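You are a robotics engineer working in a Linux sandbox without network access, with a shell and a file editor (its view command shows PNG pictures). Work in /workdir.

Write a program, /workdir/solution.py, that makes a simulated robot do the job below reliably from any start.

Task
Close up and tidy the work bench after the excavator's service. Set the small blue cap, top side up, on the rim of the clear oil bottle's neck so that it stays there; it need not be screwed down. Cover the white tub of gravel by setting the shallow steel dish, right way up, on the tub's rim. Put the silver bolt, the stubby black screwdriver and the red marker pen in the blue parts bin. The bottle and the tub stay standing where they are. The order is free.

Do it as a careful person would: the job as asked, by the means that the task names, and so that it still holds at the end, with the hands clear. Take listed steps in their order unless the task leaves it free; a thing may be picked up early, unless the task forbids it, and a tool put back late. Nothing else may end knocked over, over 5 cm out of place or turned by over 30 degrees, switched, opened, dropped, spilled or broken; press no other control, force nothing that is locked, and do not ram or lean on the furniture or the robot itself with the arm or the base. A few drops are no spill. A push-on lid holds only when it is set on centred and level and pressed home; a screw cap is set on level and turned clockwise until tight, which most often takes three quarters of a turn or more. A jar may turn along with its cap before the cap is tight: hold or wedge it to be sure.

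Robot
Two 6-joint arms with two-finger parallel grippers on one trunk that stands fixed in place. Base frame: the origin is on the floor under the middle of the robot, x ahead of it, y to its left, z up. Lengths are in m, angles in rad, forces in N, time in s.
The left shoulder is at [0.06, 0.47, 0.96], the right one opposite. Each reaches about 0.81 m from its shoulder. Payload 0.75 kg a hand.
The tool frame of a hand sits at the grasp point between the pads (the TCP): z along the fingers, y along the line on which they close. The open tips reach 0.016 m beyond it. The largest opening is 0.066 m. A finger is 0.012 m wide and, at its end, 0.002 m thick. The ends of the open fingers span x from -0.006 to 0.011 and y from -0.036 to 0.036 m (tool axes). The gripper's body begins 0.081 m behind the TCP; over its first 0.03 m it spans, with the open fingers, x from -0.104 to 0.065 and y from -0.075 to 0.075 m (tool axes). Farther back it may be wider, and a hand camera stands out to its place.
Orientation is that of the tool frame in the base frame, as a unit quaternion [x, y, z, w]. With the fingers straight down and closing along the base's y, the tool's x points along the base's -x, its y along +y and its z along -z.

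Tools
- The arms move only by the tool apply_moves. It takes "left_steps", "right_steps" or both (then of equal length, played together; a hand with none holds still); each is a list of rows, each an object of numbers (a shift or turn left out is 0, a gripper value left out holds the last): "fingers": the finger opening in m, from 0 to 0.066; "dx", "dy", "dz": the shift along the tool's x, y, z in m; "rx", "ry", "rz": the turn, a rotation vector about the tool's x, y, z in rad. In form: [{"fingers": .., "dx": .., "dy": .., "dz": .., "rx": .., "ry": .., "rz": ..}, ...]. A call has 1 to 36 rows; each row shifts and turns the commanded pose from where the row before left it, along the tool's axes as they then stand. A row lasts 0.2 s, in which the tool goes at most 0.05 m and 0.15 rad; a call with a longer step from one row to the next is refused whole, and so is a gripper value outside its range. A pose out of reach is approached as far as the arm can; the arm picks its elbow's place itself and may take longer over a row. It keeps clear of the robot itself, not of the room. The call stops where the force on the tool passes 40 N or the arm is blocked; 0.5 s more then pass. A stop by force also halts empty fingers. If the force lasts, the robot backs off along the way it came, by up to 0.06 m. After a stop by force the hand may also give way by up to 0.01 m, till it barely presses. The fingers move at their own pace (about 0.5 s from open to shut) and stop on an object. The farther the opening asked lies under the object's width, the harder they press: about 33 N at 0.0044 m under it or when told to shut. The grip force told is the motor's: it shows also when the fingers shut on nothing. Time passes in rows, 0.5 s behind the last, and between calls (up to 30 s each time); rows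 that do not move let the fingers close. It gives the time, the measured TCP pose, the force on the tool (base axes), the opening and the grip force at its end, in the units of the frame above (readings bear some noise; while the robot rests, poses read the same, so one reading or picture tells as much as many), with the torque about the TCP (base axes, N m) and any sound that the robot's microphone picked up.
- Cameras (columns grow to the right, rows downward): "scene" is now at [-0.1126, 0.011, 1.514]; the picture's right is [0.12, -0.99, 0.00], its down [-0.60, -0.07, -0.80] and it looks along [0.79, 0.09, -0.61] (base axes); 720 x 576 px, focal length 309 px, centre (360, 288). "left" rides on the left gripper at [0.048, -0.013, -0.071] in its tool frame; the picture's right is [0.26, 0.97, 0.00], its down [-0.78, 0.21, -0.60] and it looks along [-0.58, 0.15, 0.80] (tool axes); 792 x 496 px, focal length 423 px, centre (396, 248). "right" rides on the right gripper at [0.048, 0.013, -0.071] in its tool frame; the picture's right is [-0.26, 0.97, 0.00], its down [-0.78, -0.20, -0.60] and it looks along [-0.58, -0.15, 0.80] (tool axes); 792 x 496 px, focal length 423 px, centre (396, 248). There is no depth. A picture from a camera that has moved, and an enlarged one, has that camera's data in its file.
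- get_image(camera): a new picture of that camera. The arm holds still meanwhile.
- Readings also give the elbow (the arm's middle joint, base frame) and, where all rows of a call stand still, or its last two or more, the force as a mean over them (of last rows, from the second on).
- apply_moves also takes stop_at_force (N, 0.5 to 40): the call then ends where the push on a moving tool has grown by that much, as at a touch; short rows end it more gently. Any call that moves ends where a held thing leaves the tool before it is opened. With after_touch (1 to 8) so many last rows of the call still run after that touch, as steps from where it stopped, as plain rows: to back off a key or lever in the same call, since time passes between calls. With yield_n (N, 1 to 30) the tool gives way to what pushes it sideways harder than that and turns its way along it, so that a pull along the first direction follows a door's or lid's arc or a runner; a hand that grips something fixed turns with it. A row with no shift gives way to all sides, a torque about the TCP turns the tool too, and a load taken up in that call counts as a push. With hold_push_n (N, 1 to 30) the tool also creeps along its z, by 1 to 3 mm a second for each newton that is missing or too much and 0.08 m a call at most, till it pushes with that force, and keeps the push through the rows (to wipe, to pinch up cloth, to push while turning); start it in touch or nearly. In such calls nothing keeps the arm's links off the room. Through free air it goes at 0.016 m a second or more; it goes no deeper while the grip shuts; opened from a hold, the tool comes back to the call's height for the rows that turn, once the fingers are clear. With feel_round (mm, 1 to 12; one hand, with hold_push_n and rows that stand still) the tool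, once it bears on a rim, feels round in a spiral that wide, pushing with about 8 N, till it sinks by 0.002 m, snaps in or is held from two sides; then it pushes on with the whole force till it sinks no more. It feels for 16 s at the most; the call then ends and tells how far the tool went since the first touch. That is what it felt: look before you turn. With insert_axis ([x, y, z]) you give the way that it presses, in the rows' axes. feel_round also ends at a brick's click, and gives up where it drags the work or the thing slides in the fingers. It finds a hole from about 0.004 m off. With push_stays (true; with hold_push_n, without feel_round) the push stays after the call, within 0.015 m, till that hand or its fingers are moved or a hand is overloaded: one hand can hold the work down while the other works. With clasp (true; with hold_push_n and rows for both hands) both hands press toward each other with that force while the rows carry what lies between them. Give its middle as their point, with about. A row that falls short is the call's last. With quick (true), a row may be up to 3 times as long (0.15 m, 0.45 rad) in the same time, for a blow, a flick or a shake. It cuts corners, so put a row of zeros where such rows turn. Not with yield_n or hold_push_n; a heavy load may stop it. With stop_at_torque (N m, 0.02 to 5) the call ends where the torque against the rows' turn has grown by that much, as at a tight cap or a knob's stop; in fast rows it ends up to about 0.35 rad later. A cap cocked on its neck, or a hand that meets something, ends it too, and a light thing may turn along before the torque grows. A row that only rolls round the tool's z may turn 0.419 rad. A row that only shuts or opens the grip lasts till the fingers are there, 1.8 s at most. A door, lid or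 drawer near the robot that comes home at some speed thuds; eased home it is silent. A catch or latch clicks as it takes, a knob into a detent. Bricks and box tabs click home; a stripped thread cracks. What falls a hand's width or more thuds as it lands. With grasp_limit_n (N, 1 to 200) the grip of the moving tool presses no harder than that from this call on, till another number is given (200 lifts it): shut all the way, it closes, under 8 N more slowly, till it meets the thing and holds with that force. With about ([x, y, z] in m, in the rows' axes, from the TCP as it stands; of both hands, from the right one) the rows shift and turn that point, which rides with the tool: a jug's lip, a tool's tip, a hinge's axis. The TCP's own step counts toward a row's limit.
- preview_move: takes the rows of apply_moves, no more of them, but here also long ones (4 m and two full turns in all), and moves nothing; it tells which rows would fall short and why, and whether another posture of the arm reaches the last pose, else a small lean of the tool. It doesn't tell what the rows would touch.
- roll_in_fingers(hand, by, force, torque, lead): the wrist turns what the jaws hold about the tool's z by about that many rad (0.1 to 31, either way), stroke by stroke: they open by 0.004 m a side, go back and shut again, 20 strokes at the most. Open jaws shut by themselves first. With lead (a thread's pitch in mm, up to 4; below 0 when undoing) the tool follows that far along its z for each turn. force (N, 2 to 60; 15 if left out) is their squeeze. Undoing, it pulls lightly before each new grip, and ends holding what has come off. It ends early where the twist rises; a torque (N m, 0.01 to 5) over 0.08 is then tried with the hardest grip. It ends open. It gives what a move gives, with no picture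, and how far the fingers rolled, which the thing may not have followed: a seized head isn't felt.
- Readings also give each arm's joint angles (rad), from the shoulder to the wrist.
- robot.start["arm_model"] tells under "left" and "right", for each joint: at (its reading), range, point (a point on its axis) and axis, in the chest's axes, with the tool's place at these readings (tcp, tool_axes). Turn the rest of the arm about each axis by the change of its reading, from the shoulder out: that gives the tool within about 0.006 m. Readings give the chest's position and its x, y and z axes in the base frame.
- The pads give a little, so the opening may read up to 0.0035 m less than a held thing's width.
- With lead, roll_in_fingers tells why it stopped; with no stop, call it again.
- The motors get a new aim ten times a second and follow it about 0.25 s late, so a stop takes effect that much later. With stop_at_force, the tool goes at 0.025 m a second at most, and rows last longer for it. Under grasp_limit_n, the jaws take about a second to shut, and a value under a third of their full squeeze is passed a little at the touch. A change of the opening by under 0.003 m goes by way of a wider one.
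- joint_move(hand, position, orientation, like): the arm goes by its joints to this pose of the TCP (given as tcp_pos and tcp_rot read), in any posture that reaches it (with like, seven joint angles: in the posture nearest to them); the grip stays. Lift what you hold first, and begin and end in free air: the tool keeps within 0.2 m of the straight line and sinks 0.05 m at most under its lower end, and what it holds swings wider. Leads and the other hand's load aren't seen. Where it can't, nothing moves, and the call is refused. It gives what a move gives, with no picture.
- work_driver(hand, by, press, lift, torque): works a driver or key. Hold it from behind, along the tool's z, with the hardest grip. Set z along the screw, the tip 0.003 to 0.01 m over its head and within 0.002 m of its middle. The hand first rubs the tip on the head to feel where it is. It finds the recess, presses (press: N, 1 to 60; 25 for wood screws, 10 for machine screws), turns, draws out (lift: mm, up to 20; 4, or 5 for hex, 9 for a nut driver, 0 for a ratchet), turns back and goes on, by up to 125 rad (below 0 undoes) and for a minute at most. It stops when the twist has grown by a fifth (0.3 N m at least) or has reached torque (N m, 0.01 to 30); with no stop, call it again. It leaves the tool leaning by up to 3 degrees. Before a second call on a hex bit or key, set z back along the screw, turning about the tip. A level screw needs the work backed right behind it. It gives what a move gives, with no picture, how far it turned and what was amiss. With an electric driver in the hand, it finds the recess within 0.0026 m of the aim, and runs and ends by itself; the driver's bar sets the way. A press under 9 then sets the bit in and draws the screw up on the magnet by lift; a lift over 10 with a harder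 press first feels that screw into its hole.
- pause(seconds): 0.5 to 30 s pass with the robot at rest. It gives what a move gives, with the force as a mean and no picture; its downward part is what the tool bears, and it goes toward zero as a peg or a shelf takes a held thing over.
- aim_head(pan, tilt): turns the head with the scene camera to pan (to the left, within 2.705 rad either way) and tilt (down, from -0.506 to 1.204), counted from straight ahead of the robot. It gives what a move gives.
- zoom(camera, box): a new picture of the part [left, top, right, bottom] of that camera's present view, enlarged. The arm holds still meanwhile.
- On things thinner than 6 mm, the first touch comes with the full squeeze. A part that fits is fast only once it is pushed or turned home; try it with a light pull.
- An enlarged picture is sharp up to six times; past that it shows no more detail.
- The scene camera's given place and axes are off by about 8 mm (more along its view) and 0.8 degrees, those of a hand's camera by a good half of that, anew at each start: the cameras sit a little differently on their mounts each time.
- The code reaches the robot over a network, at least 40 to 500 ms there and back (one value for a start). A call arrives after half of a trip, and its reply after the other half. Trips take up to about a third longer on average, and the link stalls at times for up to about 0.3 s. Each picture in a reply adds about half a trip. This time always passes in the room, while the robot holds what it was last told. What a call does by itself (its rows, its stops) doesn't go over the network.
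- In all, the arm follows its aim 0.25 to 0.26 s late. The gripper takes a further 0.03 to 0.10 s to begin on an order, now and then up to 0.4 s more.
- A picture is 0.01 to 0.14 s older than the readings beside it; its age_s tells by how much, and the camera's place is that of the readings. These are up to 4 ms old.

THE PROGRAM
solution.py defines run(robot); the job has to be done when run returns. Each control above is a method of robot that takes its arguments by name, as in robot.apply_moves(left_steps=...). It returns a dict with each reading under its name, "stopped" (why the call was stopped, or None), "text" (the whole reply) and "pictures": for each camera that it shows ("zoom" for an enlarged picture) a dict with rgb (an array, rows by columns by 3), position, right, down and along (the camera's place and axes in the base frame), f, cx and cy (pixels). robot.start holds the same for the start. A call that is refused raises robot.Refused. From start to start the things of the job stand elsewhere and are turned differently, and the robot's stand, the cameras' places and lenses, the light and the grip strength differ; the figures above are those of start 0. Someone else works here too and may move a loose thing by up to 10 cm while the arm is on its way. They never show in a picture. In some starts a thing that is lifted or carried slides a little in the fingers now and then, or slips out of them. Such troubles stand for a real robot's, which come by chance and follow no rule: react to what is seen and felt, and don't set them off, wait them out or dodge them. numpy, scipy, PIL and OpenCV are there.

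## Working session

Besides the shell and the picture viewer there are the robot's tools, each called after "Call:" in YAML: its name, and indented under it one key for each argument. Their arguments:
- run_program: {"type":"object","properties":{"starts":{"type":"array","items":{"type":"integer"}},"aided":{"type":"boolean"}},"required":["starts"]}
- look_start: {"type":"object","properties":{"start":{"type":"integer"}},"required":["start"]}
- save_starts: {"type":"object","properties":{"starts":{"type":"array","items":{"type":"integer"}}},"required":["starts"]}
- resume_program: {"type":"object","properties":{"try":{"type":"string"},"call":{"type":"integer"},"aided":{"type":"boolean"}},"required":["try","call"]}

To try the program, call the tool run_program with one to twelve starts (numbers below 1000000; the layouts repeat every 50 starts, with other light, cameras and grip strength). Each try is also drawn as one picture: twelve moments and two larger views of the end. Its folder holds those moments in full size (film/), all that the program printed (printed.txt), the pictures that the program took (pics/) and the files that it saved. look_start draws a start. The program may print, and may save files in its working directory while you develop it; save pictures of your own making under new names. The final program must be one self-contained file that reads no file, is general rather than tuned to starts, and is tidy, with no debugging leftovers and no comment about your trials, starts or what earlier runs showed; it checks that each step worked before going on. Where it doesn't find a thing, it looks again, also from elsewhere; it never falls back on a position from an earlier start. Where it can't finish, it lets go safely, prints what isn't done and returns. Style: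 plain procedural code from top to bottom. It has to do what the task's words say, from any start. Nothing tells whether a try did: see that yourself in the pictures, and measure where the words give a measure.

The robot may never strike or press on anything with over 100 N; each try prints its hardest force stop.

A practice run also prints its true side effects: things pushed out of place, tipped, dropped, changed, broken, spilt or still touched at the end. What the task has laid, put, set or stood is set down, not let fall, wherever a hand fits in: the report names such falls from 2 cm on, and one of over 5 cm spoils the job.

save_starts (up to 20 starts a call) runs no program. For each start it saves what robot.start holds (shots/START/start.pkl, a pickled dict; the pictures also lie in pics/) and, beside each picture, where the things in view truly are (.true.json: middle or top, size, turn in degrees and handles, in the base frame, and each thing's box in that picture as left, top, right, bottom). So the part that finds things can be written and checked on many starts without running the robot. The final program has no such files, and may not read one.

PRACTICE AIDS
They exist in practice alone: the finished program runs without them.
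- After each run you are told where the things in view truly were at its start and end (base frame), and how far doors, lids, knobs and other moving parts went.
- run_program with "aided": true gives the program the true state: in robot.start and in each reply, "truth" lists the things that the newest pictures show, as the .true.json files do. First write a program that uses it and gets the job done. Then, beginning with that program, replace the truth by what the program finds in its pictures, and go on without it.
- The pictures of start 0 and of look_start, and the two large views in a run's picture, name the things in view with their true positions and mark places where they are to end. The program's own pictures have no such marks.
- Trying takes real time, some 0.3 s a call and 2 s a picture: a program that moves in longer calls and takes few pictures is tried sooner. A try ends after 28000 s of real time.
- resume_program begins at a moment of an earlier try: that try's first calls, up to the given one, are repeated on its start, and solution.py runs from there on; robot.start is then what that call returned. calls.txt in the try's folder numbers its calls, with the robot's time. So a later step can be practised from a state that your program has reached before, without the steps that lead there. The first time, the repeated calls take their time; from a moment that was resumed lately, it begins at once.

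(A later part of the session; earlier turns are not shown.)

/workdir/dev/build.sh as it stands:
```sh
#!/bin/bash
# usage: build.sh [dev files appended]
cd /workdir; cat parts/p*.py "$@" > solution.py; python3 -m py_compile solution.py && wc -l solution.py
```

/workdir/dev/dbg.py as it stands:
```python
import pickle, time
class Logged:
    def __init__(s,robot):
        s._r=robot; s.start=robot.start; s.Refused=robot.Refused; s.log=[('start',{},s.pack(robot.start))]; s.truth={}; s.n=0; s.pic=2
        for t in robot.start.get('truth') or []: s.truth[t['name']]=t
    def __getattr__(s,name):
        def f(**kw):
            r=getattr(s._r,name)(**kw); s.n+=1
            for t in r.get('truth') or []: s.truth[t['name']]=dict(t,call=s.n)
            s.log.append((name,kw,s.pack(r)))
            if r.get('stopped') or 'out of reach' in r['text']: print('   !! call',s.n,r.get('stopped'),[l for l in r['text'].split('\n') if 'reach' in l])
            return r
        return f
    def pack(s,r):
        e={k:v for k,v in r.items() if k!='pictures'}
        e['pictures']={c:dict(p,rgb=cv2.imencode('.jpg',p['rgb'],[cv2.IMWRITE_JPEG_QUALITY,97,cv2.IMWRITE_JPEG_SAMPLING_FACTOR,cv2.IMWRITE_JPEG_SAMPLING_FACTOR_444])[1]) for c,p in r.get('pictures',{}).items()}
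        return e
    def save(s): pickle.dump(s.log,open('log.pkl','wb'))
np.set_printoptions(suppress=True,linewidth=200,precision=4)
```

```bash
cd /workdir && dev/build.sh && cmp solution.py dev/solution_10of10.py; cat parts/p0_head.py parts/p5_plan.py
```

```text
1809 solution.py
"""Close up and tidy the work bench: cap on the bottle, dish on the tub, small parts in the bin."""
import itertools
from types import SimpleNamespace

import cv2
import numpy as np
from scipy.ndimage import gaussian_filter1d
from scipy.optimize import least_squares, minimize
from scipy.spatial.transform import Rotation

HANDS = ("left", "right")
BENCH_Z = 0.9
UP = np.array([0.0, 0.0, 1.0])


class Trouble(Exception):
    """A step that did not work and has to be tried anew."""


# ---------------------------------------------------------------- planning

# Points on the undersides of gripper and arm, so close together that the bin's wall does not fit between them.
GRIPPER = np.concatenate([
    block((-0.018, 0.018, 2), (-0.075, 0.075, 19), (-0.076, -0.076, 1)),
    block((-0.006, 0.006, 2), (-0.075, 0.075, 7), (-0.076, -0.076, 1)),
    block((-0.021, 0.021, 2), (-0.075, 0.075, 3), (-0.083, -0.091, 2)),
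    block((-0.024, 0.024, 2), (-0.075, 0.075, 7), (-0.098, -0.098, 1)),
    block((-0.047, 0, 6), (-0.024, 0.024, 4), (0, 0, 1)) @ turn(1, 0.436).T + [-0.061, 0, -0.114],
    block((-0.052, -0.03, 4), (-0.024, 0.024, 3), (-0.108, -0.108, 1)),
    block((-0.115, -0.045, 3), (-0.024, 0.024, 3), (-0.118, -0.118, 1)),
    block((-0.028, 0.028, 2), (-0.032, 0.032, 2), (-0.11, -0.22, 11))])
CAMERA_BODY = block((-0.012, 0.016, 4), (-0.01, 0.01, 3), (0.002, -0.016, 2))
FOREARM_BODY = np.r_[block((-0.04, 0.32, 19), (-0.042, 0.042, 2), (-0.04, -0.04, 1)),
                     block((-0.04, 0.32, 37), (0, 0, 1), (-0.04, -0.04, 1))]
FINGER_EDGES = np.concatenate([FINGER[:4] + share * (FINGER[4:] - FINGER[:4]) for share in np.linspace(0, 1.2, 7)]
                              + [KNUCKLE[3::5]])
NO_LOAD = np.zeros((0, 3))
# How things are gripped: the fingers' opening before and on the thing, height of the fingertips, turn round
# the thing, span along it, distance from its axis, slope of the gripped wall, the hand's bank, its most pitch,
# and what it costs to lift the thing and to set it down with a stretched arm.
GRIP_FIELDS = ("opening", "width", "tips", "round", "along", "radius", "slope", "bank", "pitch", "strain")
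GRIPS = {name: SimpleNamespace(**dict(zip(GRIP_FIELDS, row))) for name, row in {
    "cap": (0.052, (0.028, 0.036), 0.0025, np.pi, (0, 0), 0, 0, 0, -0.25, (6, 6)),
    "dish": (0.04, (0.0012, 0.008), 0.016, np.pi, (0, 0), 0.0675, 0.33, 0, 0.85, (1200, 150)),
    "marker": (0.034, (0.012, 0.021), 0.001, 0.5, (-0.02, 0.02), 0, 0, 0.36, 0.85, (10, 10)),
    "screwdriver": (0.05, (0.024, 0.039), 0.002, 0.5, (-0.028, -0.018), 0, 0, 0.42, 0.85, (10, 10)),
    "bolt": (0.026, (0.005, 0.02), 0.0005, 0.9, (-0.008, 0.002), 0, 0, 0.33, 0.85, (10, 10)),
    "bin": (0.04, (0.0012, 0.014), 0.1, np.pi, (-0.05, 0.05), 0.071, 0, 0, 0.85, (20, 20))}.items()}
# From how far, and at what slant, a hand's camera looks at each goal.
LOOKS = {"bin": (0.32, 0.0), "tub": (0.25, 0.5), "bottle": (0.17, 0.6)}
# Margins round the things, and what it costs to come within each.
MARGINS, MARGIN_COSTS = np.array([0.004, 0.007, 0.011, 0.017, 0.026]), np.array([30, 12, 2.5, 1, 0.5])
FLOOR_CORNER, FLOOR_CELL, FLOOR_SHAPE = np.array([0.1, -0.85]), 0.002, (450, 850)
EASY, TIGHT, BLOCKED = 12.0, 21.0, 45.0
LIFT, MOST_FALL, SLIDE = 0.04, 0.042, 0.036
# The wrist stays this far ahead of the waist's axis; near that axis the arm would swing round.
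WRIST_AHEAD = 0.16


def height_map(things, bench=True):
    """For each cell of the bench and each margin, the height under which a point is within that margin."""
    heights = np.zeros(FLOOR_SHAPE + MARGINS.shape, np.float32) + np.float32(BENCH_Z + MARGINS if bench else 0)
    for name, pose in things.items():
        first = np.clip((pose[:2, 3] - 0.17 - FLOOR_CORNER) / FLOOR_CELL, 0, np.subtract(FLOOR_SHAPE, 170)).astype(int)
        points = FLOOR_CORNER + (first + np.moveaxis(np.mgrid[:170, :170], 0, -1) + 0.5) * FLOOR_CELL
        window = heights[first[0]:first[0] + 170, first[1]:first[1] + 170]
        for prism in PRISMS[name]:
            near = beside(prism, pose, points)[..., None] < MARGINS
            window[:] = np.maximum(window, near * (pose[2, 3] + prism[5] + MARGINS))
    return heights


def free_space(things, touching=()):
    """Height maps for the arm, and for fingers and load, which may come near what is named in touching."""
    rest = {name: pose for name, pose in things.items() if name not in touching}
    return SimpleNamespace(arm=height_map(things), fingers=height_map(rest, "bench" not in touching))


def grip_space(S, name):
    return free_space(S.things, ("bench", name, support(S, name)))


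def headroom(heights, points):
    """How far sets of points stay above a height map, for each margin."""
    cells = [(points[..., k] - np.float32(FLOOR_CORNER[k])) / FLOOR_CELL for k in (0, 1)]
    rows, columns = (np.clip(cells[k], 0, FLOOR_SHAPE[k] - 1).astype(np.int32) for k in (0, 1))
    under = heights.reshape(-1, len(MARGINS)).take(np.moveaxis(rows * FLOOR_SHAPE[1] + columns, -1, 0), 0)
    return (np.moveaxis(points[..., 2], -1, 0)[..., None] - under).min(0)


def crowding(space, hand, ways, gap, load=NO_LOAD):
    """Cost of how near an arm comes to things in ways (rows of postures), with a load's points in its tool's axes."""
    _, fore, _, tool = (pose.astype(np.float32) for pose in link_frames(hand, np.nan_to_num(ways)))
    fingers = np.concatenate([finger_points(FINGER_EDGES, side, np.expand_dims(gap, (-2, -1))) for side in (-1, 1)], -2)
    body = np.r_[GRIPPER, CAMERA_BODY + MOUNT[hand][:3, 3]]
    parts = [(space.arm, fore, FOREARM_BODY), (space.arm, tool, body), (space.fingers, tool, fingers)]
    if load.size:
        parts.append((space.fingers, tool, load[..., None, :, :]))
    room = np.min([headroom(heights, carry(pose, np.float32(points))) for heights, pose, points in parts], 0).min(-2)
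    return np.clip(-room / 0.004, 0, 1) @ MARGIN_COSTS + 1000 * excess(-room[..., 0]) + 0 * ways.sum((-2, -1))


def awkwardness(hand, q, strain=6):
    """Cost of postures: near a joint's limit, stretched, with the wrist far rolled or the hand far tilted."""
    room = np.minimum(q - JOINT_LOW, JOINT_HIGH - q)
    return ((2 * excess(1 - room / 0.3) ** 2).sum(-1) + 0.3 * q[..., 3] ** 2 + 0.03 * q[..., 5] ** 2
            + strain * excess(STRETCHED - q[..., 2]) ** 2 + 2.4 * (1 + tool_at(hand, q)[..., 2, 2]))


def grip_box(name):
    grip = GRIPS[name]
    return [-1, -1, -0.85, -1, grip.along[0]], [1, 1, grip.pitch, 1, grip.along[1]]


def past_middle(numbers):
    """Numbers from -1 to 1, of which the middle half count as zero."""
    return np.sign(numbers) * excess(2 * np.abs(numbers) - 1)


def grips_for(name, numbers):
    """Grips on a thing: the tool's pose in its axes before and after the fingers shut, their opening and a cost.

    The numbers are the turn round the thing, side, pitch, bank and place along it.
    A rod that is taken askew needs a wider opening, and turns square to the fingers as they shut.
    The bin is taken by the top of a side wall, or of the middle of its back wall."""
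    grip, (angle, side, pitch, bank, along) = GRIPS[name], numbers.T
    if name == "bin":
        angle = np.round(angle + 1) / 2
        along = np.where(angle == 0.5, BIN_HALF[1] - BIN_HALF[0], along)
    angle = grip.round * (past_middle(angle) if name in RODS else angle)
    skew = angle * (name in RODS)
    opening = (grip.opening + 0.012 * np.sin(np.abs(skew))) / np.cos(skew)
    bank = grip.bank * grip.opening / opening * past_middle(bank)
    axes = turn(0, bank - grip.slope) @ turn(2, np.where(side > 0, np.pi, 0)) @ turn(1, np.pi + pitch)
    tips = fingertips(0 * opening if grip.slope else opening) - PAD
    pad = np.stack(np.broadcast_arrays(0, grip.radius, grip.tips - (tips * axes[:, None, 2]).sum(-1).min(-1)), -1)
    square = frame(pad - axes @ PAD, axes)
    seen_edge_on = excess(-0.35 - pitch) * (name == "dish")
    cost = 12 * np.abs(skew) + 4 * np.abs(bank) + 15 * bank ** 2 + 10 * seen_edge_on
    before, after = standing(along, 0, angle, 0) @ square, standing(along, 0, angle - skew, 0) @ square
    return SimpleNamespace(grip=before, hold=after, opening=opening, cost=cost)


def fingertips(gap):
    return np.concatenate([finger_points(FINGER[:2], side, np.expand_dims(gap, -1)) for side in (-1, 1)], -2)


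def arc(hand, tool, heights):
    """Postures at some heights over poses of the tool, from where the shoulder alone brings it down."""
    return at_height(hand, joints_for(hand, tool)[..., None, :], tool[..., None, 2, 3] + heights)


def before_grip(hand, tool):
    """The posture from which the hand's camera has a last look at what is to be gripped."""
    offset = tool[..., :3, :3] @ [0.008, 0, -0.045]
    offset[..., 2] = np.maximum(offset[..., 2], LIFT)
    return joints_for(hand, shifted(tool, offset))


def grip_cost(S, name, space, hand, tool, opening):
    """Cost of gripping a thing at some poses of the tool; postures that have failed before are shunned."""
    ways = np.concatenate([arc(hand, tool, [0, 0.025]), before_grip(hand, tool)[:, None]], 1)
    failures = sum(8 * np.exp(-(length(ways[:, 0, :5] - q[:5]) / 0.3) ** 2) for q in S.failures[hand])
    return awkwardness(hand, ways, GRIPS[name].strain[0]).mean(1) + crowding(space, hand, ways, opening) + failures


def goal_box(goal):
    """Range of x, y, turn, roll, tilt and gap over the seat, where a thing is set down."""
    if goal == "bin":
        return [-0.1, -0.06, -np.pi, -0.6, -0.8, 0.002], [0.1, 0.06, np.pi, 0.6, 0.8, 0.04]
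    if goal == "bench":
        return [0.3, -0.55, -np.pi, 0, 0, 0], [0.66, 0.4, np.pi, 0, 0, 0]
    return [0, 0, -np.pi, 0, 0, 0], [0, 0, np.pi, 0, 0, 0]


def goal_poses(S, name, goal, numbers):
    x, y, yaw, roll, tilt, gap = numbers.T
    axes = turn(1, tilt) @ turn(0, roll)
    poses = standing(x, y, yaw) @ frame([0, 0, 0], axes)
    if goal != "bench":
        poses = S.things[goal] @ poses
    poses[:, 2, 3] = SEAT_Z[goal] + gap - (surface_points(name) @ axes[:, 2].T).min(0)
    return poses


def middle_of(name):
    """The point of a thing round which its weight lies."""
    return np.array([[np.mean(GRIPS[name].along), 0, AXIS_HEIGHT.get(name, 0)]])


def fall_height(name, goal, poses):
    """How far a thing's middle sinks when it is let go."""
    return carry(poses, middle_of(name))[..., 0, 2] - middle_of(name)[0, 2] - SEAT_Z[goal]


def bare_room(S, name):
    """For each cell of the map, how far round it the bench is bare or covered by this thing alone."""
    shown = on_level(S.map.camera, project(S.map.camera, carry(S.sources[name], surface_points(name))))
    hull = cv2.convexHull(((MAP_CORNER - shown[:, :2]) / CELL)[:, ::-1].astype(np.int32))
    own = morph(cv2.fillConvexPoly(np.zeros(MAP_SHAPE, np.uint8), hull, 1), cv2.MORPH_DILATE, 31)
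    bare = morph((S.map.bare | own) & S.map.bench, cv2.MORPH_CLOSE, 25)
    return cv2.distanceTransform(bare.astype(np.uint8), cv2.DIST_L2, 5) * CELL


def goal_space(S, name, goal):
    # What lies loose in the bin may be brushed, so it counts as lower than it is.
    things = {other: shifted(pose, -0.012 * UP * (support(S, other) == "bin"))
              for other, pose in others(S, name).items()}
    space = free_space(things, ("bench",) if goal == "bin" else ("bench", goal))
    space.room = bare_room(S, name) if goal == "bench" else None
    return space


def goal_cost(S, space, hand, name, goal, holds, numbers):
    poses, opening = goal_poses(S, name, goal, numbers), GRIPS[name].opening
    tool, cost = poses @ holds, 0.5 * numbers[:, 3] ** 2 + numbers[:, 4] ** 2
    if goal == "bin":
        fall = fall_height(name, goal, poses)
        tips = carry(tool, fingertips(opening))
        cost += (fall / 0.014) ** 2 + 400 * excess(fall - 0.015) + 3000 * excess(fall + 0.005 - MOST_FALL)
        cost += 3000 * excess(SEAT_Z[goal] + 0.002 - tips[..., 2].min(-1))
        inside = carry(np.linalg.inv(S.things[goal]), np.concatenate([tips, carry(poses, surface_points(name))], -2))
        cost += 20000 * excess(np.abs(inside[..., :2]) - BIN_INSIDE).max((-2, -1))
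    if goal == "bench":
        room = map_value(space.room, poses[:, :3, 3]) - length(surface_points(name)[:, :2]).max()
        cost += 100 * excess(0.04 - room) + 3000 * excess(0.005 - room)
    ways = arc(hand, tool, [0, 0.035, 0.07, 0.105] if goal == "bin" else [0, LIFT])
    load = carry(np.linalg.inv(holds), surface_points(name))
    return cost + awkwardness(hand, ways[:, 0], GRIPS[name].strain[1]) + crowding(space, hand, ways, opening, load)


def plan_transfer(S, hand, name, goal, pick=True, then=None, like=None):
    """The best grip and place for taking a thing to a goal, from where another transfer may go on.

    The numbers searched are five for the grip, six for the place and the turn of the next grip."""
    here, there = grip_space(S, name), goal_space(S, name, goal)

    def gripping(numbers):
        grips = grips_for(name, numbers[:, :5])
        tools = [(here, hand, S.things[name] @ grips.grip, grips.opening)] if pick else []
        if then:
            lying = goal_poses(S, name, goal, numbers[:, 5:11]) @ standing(0, 0, numbers[:, 11], 0)
            tools.append((there, then.hand, lying @ then.grip, then.opening))
        return tools

    def placing(numbers):
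        grips = grips_for(name, numbers[:, :5])
        return grips.cost + goal_cost(S, there, hand, name, goal, grips.hold, numbers[:, 5:11])

    def reach_there(numbers):
        holds = grips_for(name, numbers[:, :5]).hold
        return joints_for(hand, goal_poses(S, name, goal, numbers[:, 5:11]) @ holds).sum(1)

    def reach_here(numbers):
        postures = [joints_for(arm, tool) + before_grip(arm, tool) for _, arm, tool, _ in gripping(numbers)]
        return np.hstack([numbers, *postures]).sum(1)

    def cost(numbers):
        return placing(numbers) + sum(grip_cost(S, name, *each) for each in gripping(numbers))

    free_turn = np.pi if then and name not in RODS else 0
    low, high = (a + b + [c] for a, b, c in zip(grip_box(name), goal_box(goal), (-free_turn, free_turn)))
    tries = random_tries(low, high, 100000 if then else 40000)
    tries = tries[np.isfinite(batched(reach_there, tries))]
    tries = tries[np.isfinite(batched(reach_here, tries))][:12000 if goal in ("bin", "bench") else 2000]
    if len(tries) > 2000:
        tries = tries[np.argsort(batched(placing, tries))[:2000]]
    if like:
        tries = np.r_[tries, [like.numbers]]
    numbers, total = search(cost, tries, low, high, 64 if goal == "bin" else 16)
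    best = grips_for(name, numbers[None, :5])
    return SimpleNamespace(name=name, hand=hand, goal=goal, cost=total, numbers=numbers, then=then,
                           grip=best.grip[0], hold=best.hold[0], opening=best.opening[0],
                           target=goal_poses(S, name, goal, numbers[None, 5:11])[0])


def choose_transfer(S, name):
    """Straight to the goal if that goes well, or else by way of a free spot on the bench."""
    goal = GOALS[name]
    hands = sorted(HANDS, key=lambda hand: length(S.things[goal][:2, 3] - SHOULDER[hand][:2]))
    plans = [plan_transfer(S, hands[0], name, goal)]
    if plans[0].cost > (10 if goal == "bin" else 1):
        plans.append(plan_transfer(S, hands[1], name, goal))
    if min(plan.cost for plan in plans) > EASY:
        ideal = plan_transfer(S, hands[0], name, goal, pick=False)
        plans.append(plan_transfer(S, hands[0], name, goal, like=ideal))
        detour = ideal.cost + 8 * (1 + S.detours[name])
        for hand in hands:
            if min(plan.cost for plan in plans) > detour:
                plans.append(plan_transfer(S, hand, name, "bench", then=ideal))
                plans[-1].cost += detour
    return min(plans, key=lambda plan: plan.cost)


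def cost_among(S, name, things):
    """What the transfer of a thing would cost if things stood otherwise."""
    return choose_transfer(SimpleNamespace(**{**vars(S), "things": things}), name).cost


def all_else_done(S, name):
    """How things will stand when only one of them is left to do."""
    things = {other: pose for other, pose in S.things.items() if other == name or other not in GOALS}
    for other, goal in GOALS.items():
        if other != name and other not in RODS and goal in things:
            things[other] = standing(*things[goal][:2, 3], 0, SEAT_Z[goal])
    return things


def plan_slide(S, shift):
    """A grip on the bin for sliding it a little over the bench."""
    pose, space, (low, high) = S.things["bin"], grip_space(S, "bin"), grip_box("bin")
    hand = min(HANDS, key=lambda hand: length(pose[:2, 3] - SHOULDER[hand][:2]))

    def cost(numbers):
        grips, ends = grips_for("bin", numbers), (pose, shifted(pose, shift))
        return sum(grip_cost(S, "bin", space, hand, end @ grips.grip, grips.opening) for end in ends)

    numbers, total = search(cost, random_tries(low, high, 2000), low, high, 16)
    best = grips_for("bin", numbers[None])
    return SimpleNamespace(name="bin", hand=hand, cost=total, grip=best.grip[0], opening=best.opening[0], shift=shift)


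def choose_slide(S, name, to_beat):
    """The slide of the bin, away from a part or toward the robot, that best brings that part's cost under a mark."""
    pose, best = S.things["bin"], None
    place = carry(np.linalg.inv(pose) @ S.things[name], middle_of(name))[0, :2]
    for way in (pose[:3, :2] @ unit(np.clip(place, -BIN_HALF, BIN_HALF) - place), heading(np.pi)):
        plan = plan_slide(S, SLIDE * way)
        cost = cost_among(S, name, {**S.things, "bin": shifted(pose, plan.shift)}) if plan.cost < BLOCKED else np.inf
        if cost < to_beat:
            best, to_beat = plan, cost
    return best


def plan_placing(S, plan):
    """The best place at the goal for a thing as it now sits in the fingers."""
    space, (low, high) = goal_space(S, plan.name, plan.goal), goal_box(plan.goal)
    if plan.then:
        low, high = plan.numbers[5:11] - [0.02, 0.02, 0.1, 0, 0, 0], plan.numbers[5:11] + [0.02, 0.02, 0.1, 0, 0, 0]
    wide = plan.goal in ("bin", "bench") and not plan.then
    tries = np.r_[random_tries(low, high, 6000 if wide else 300), [np.clip(plan.numbers[5:11], low, high)]]

    def cost(numbers):
        turning = 1 - np.cos(numbers[:, 2] - plan.numbers[7])
        return turning + goal_cost(S, space, plan.hand, plan.name, plan.goal, plan.hold, numbers)

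    numbers, total = search(cost, tries, low, high, 32 if wide else 4)
    if total > BLOCKED:
        raise Trouble(f"no way to set the {plan.name} down as it is held")
    plan.numbers[5:11], plan.target = numbers, goal_poses(S, plan.name, plan.goal, numbers[None])[0]


def plan_way(S, hand, goal):
    """Two postures by way of which an arm gets to a goal: one over its start, one over its end."""
    space, gap = free_space(S.things), finger_gap(S, hand)
    # A rod may swivel between the pads, so it crosses the bench with room to hang down.
    swivels = (-1.4, -0.7, 0.7, 1.4) if S.held in RODS else ()
    hanging = np.concatenate([S.load] + [(S.load[::4] - PAD) @ turn(1, angle) + PAD for angle in swivels])

    def passage(a, b, count, load=S.load):
        ways = a[..., None, :] + np.linspace(0, 1, count)[:, None] * (b - a)[..., None, :]
        distance = length(np.diff(tool_at(hand, ways)[..., :3, 3], axis=-2)).sum(-1)
        costs = crowding(space, hand, ways[..., None, :], gap, load)
        return distance * (1 + 10 * costs.mean(-1)) + 0.2 * excess(costs.max(-1) - costs[..., [0, -1]].max(-1))

    def over(q):
        higher = [q] + [lifted(hand, q, height) for height in (0.04, 0.08, 0.12, 0.16)]
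        vias = raised(np.array(higher), np.array([0, 0.1, 0.2, 0.35, 0.55])[:, None]).reshape(-1, 6)
        reach = (link_frames(hand, vias)[2][:, :3, 3] - SHOULDER[hand]) @ heading(q[0])
        return vias[(vias[:, 1] >= min(q[1], JOINT_LOW[1])) & (reach >= min(reach[0], WRIST_AHEAD))]

    start = true_joints(S, hand)
    first, last = over(start), over(goal)
    costs = passage(start, first, 12)[:, None] + passage(first[:, None], last, 24, hanging) + passage(goal, last, 12)
    i, j = np.unravel_index(costs.argmin(), costs.shape)
    return first[i], last[j]


def plan_look(S, hand, goal, like):
    """A posture much like another from which the hand's camera sees a goal past the fingers."""
    points = surface_points(goal)
    if goal == "bin":
        points = block((-0.11, 0.11, 5), (-0.07, 0.07, 3), (0, 0, 1))
    points = carry(S.things[goal], points[points[:, 2] > points[:, 2].max() - 0.03])
    contents = [name for name in GOALS if support(S, name) == goal]
    space, screens = free_space(S.things), height_map(others(S, goal, *contents), False)
    camera, blind, (distance, slant) = tool_camera(S, hand), finger_mask(S, hand), LOOKS[goal]
    blind = morph(np.pad(blind, 300, constant_values=True), cv2.MORPH_DILATE, 21)
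    depth = cv2.distanceTransform(blind.astype(np.uint8), cv2.DIST_L2, 3)

    def cost(q):
        tool = tool_at(hand, q)
        pixels = project(camera, carry(np.linalg.inv(tool), points)) + 300
        pixels = np.clip(pixels, 0, np.subtract(depth.shape[::-1], 1)).astype(int)
        covered = depth[pixels[..., 1], pixels[..., 0]]
        eye = (tool @ camera.pose)[:, :3, 3]
        rays = points[::3, None] + np.linspace(0.05, 0.8, 12)[:, None] * (eye[:, None, None] - points[::3, None])
        hidden, away = (headroom(screens, rays)[..., 0] < 0).mean(-1), eye - points.mean(0)
        return ((20 * np.minimum(covered / 20, 1) + covered / 20).mean(-1) + 15 * hidden
                + (np.log(length(away) / distance) / 0.15) ** 2 + ((np.arccos(unit(away)[:, 2]) - slant) / 0.2) ** 2
                + 3 * crowding(space, hand, q[:, None], finger_gap(S, hand)) + awkwardness(hand, q)
                + ((q - like) ** 2) @ [2, 1, 1, 1, 1, 1])

    low, high = np.maximum(like - 0.9, JOINT_LOW + 0.03), np.minimum(like + 0.9, JOINT_HIGH - 0.03)
    return search(cost, random_tries(low, high, 3000), low, high, 16)[0]
```

```bash
cd /workdir && dev/build.sh dev/dbg.py dev/trace.py; df -h /workdir | tail -1; cat dev/judge.py; cat dev/notes.sh
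```

```text
1910 solution.py
/dev/vda        252G  9.2G   73G  12% /
exec(open('/workdir/dev/lib.py').read())
for d in sorted(sum([glob.glob(f'/workdir/runs/{a}*/log.pkl') for a in sys.argv[1:]],[])):
    run=d.split('/')[-2]; T={}
    for n,kw,e,last in load(run+'/'):
        T.update({TN[t['name']]:t for t in e.get('truth') or [] if t['name'] in TN})
    B=truth_things([T['bin']])['bin']; c=lambda n:np.array(T[n]['centre'])
    ok={r:bool((np.abs(carry(np.linalg.inv(B),c(r)[None])[0,:2])<BIN_INSIDE).all() and c(r)[2]<0.97) for r in RODS}
    ok['cap']=length((c('cap')-c('bottle'))[:2])<0.003 and abs(c('cap')[2]-1.086)<0.0015 and T['cap']['tilt']<4
    ok['dish']=length((c('dish')-c('tub'))[:2])<0.011 and abs(c('dish')[2]-0.996)<0.0015 and T['dish']['tilt']<3
    print(run[4:],'ok' if all(ok.values()) else ('BAD',{k:(T[k]['centre'],T[k]['tilt']) for k in ok if not ok[k]}),'(%.0f)'%(1000*length((c('dish')-c('tub'))[:2])),end='; ')
#!/bin/bash
# noteworthy lines of runs
for d in runs/$1*; do echo "== $d"; grep -E "!!|Trying|Starting|Left for|Stopped|Not done|miss [0-9]|GONE|NOT FOUND|Traceback|Error|^PLAN.* (bench|[1-9][0-9]+\.[0-9] \[)|load .* False| gap 0.000" $(ls $d/trace.txt $d/printed.txt 2>/dev/null | tail -1) | grep -v "^ *[0-9]* find [a-z]* 0 " | sed -E 's/ T\[.*//; s/\(the readings.*//' | cut -c1-${2:-130}; done
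```

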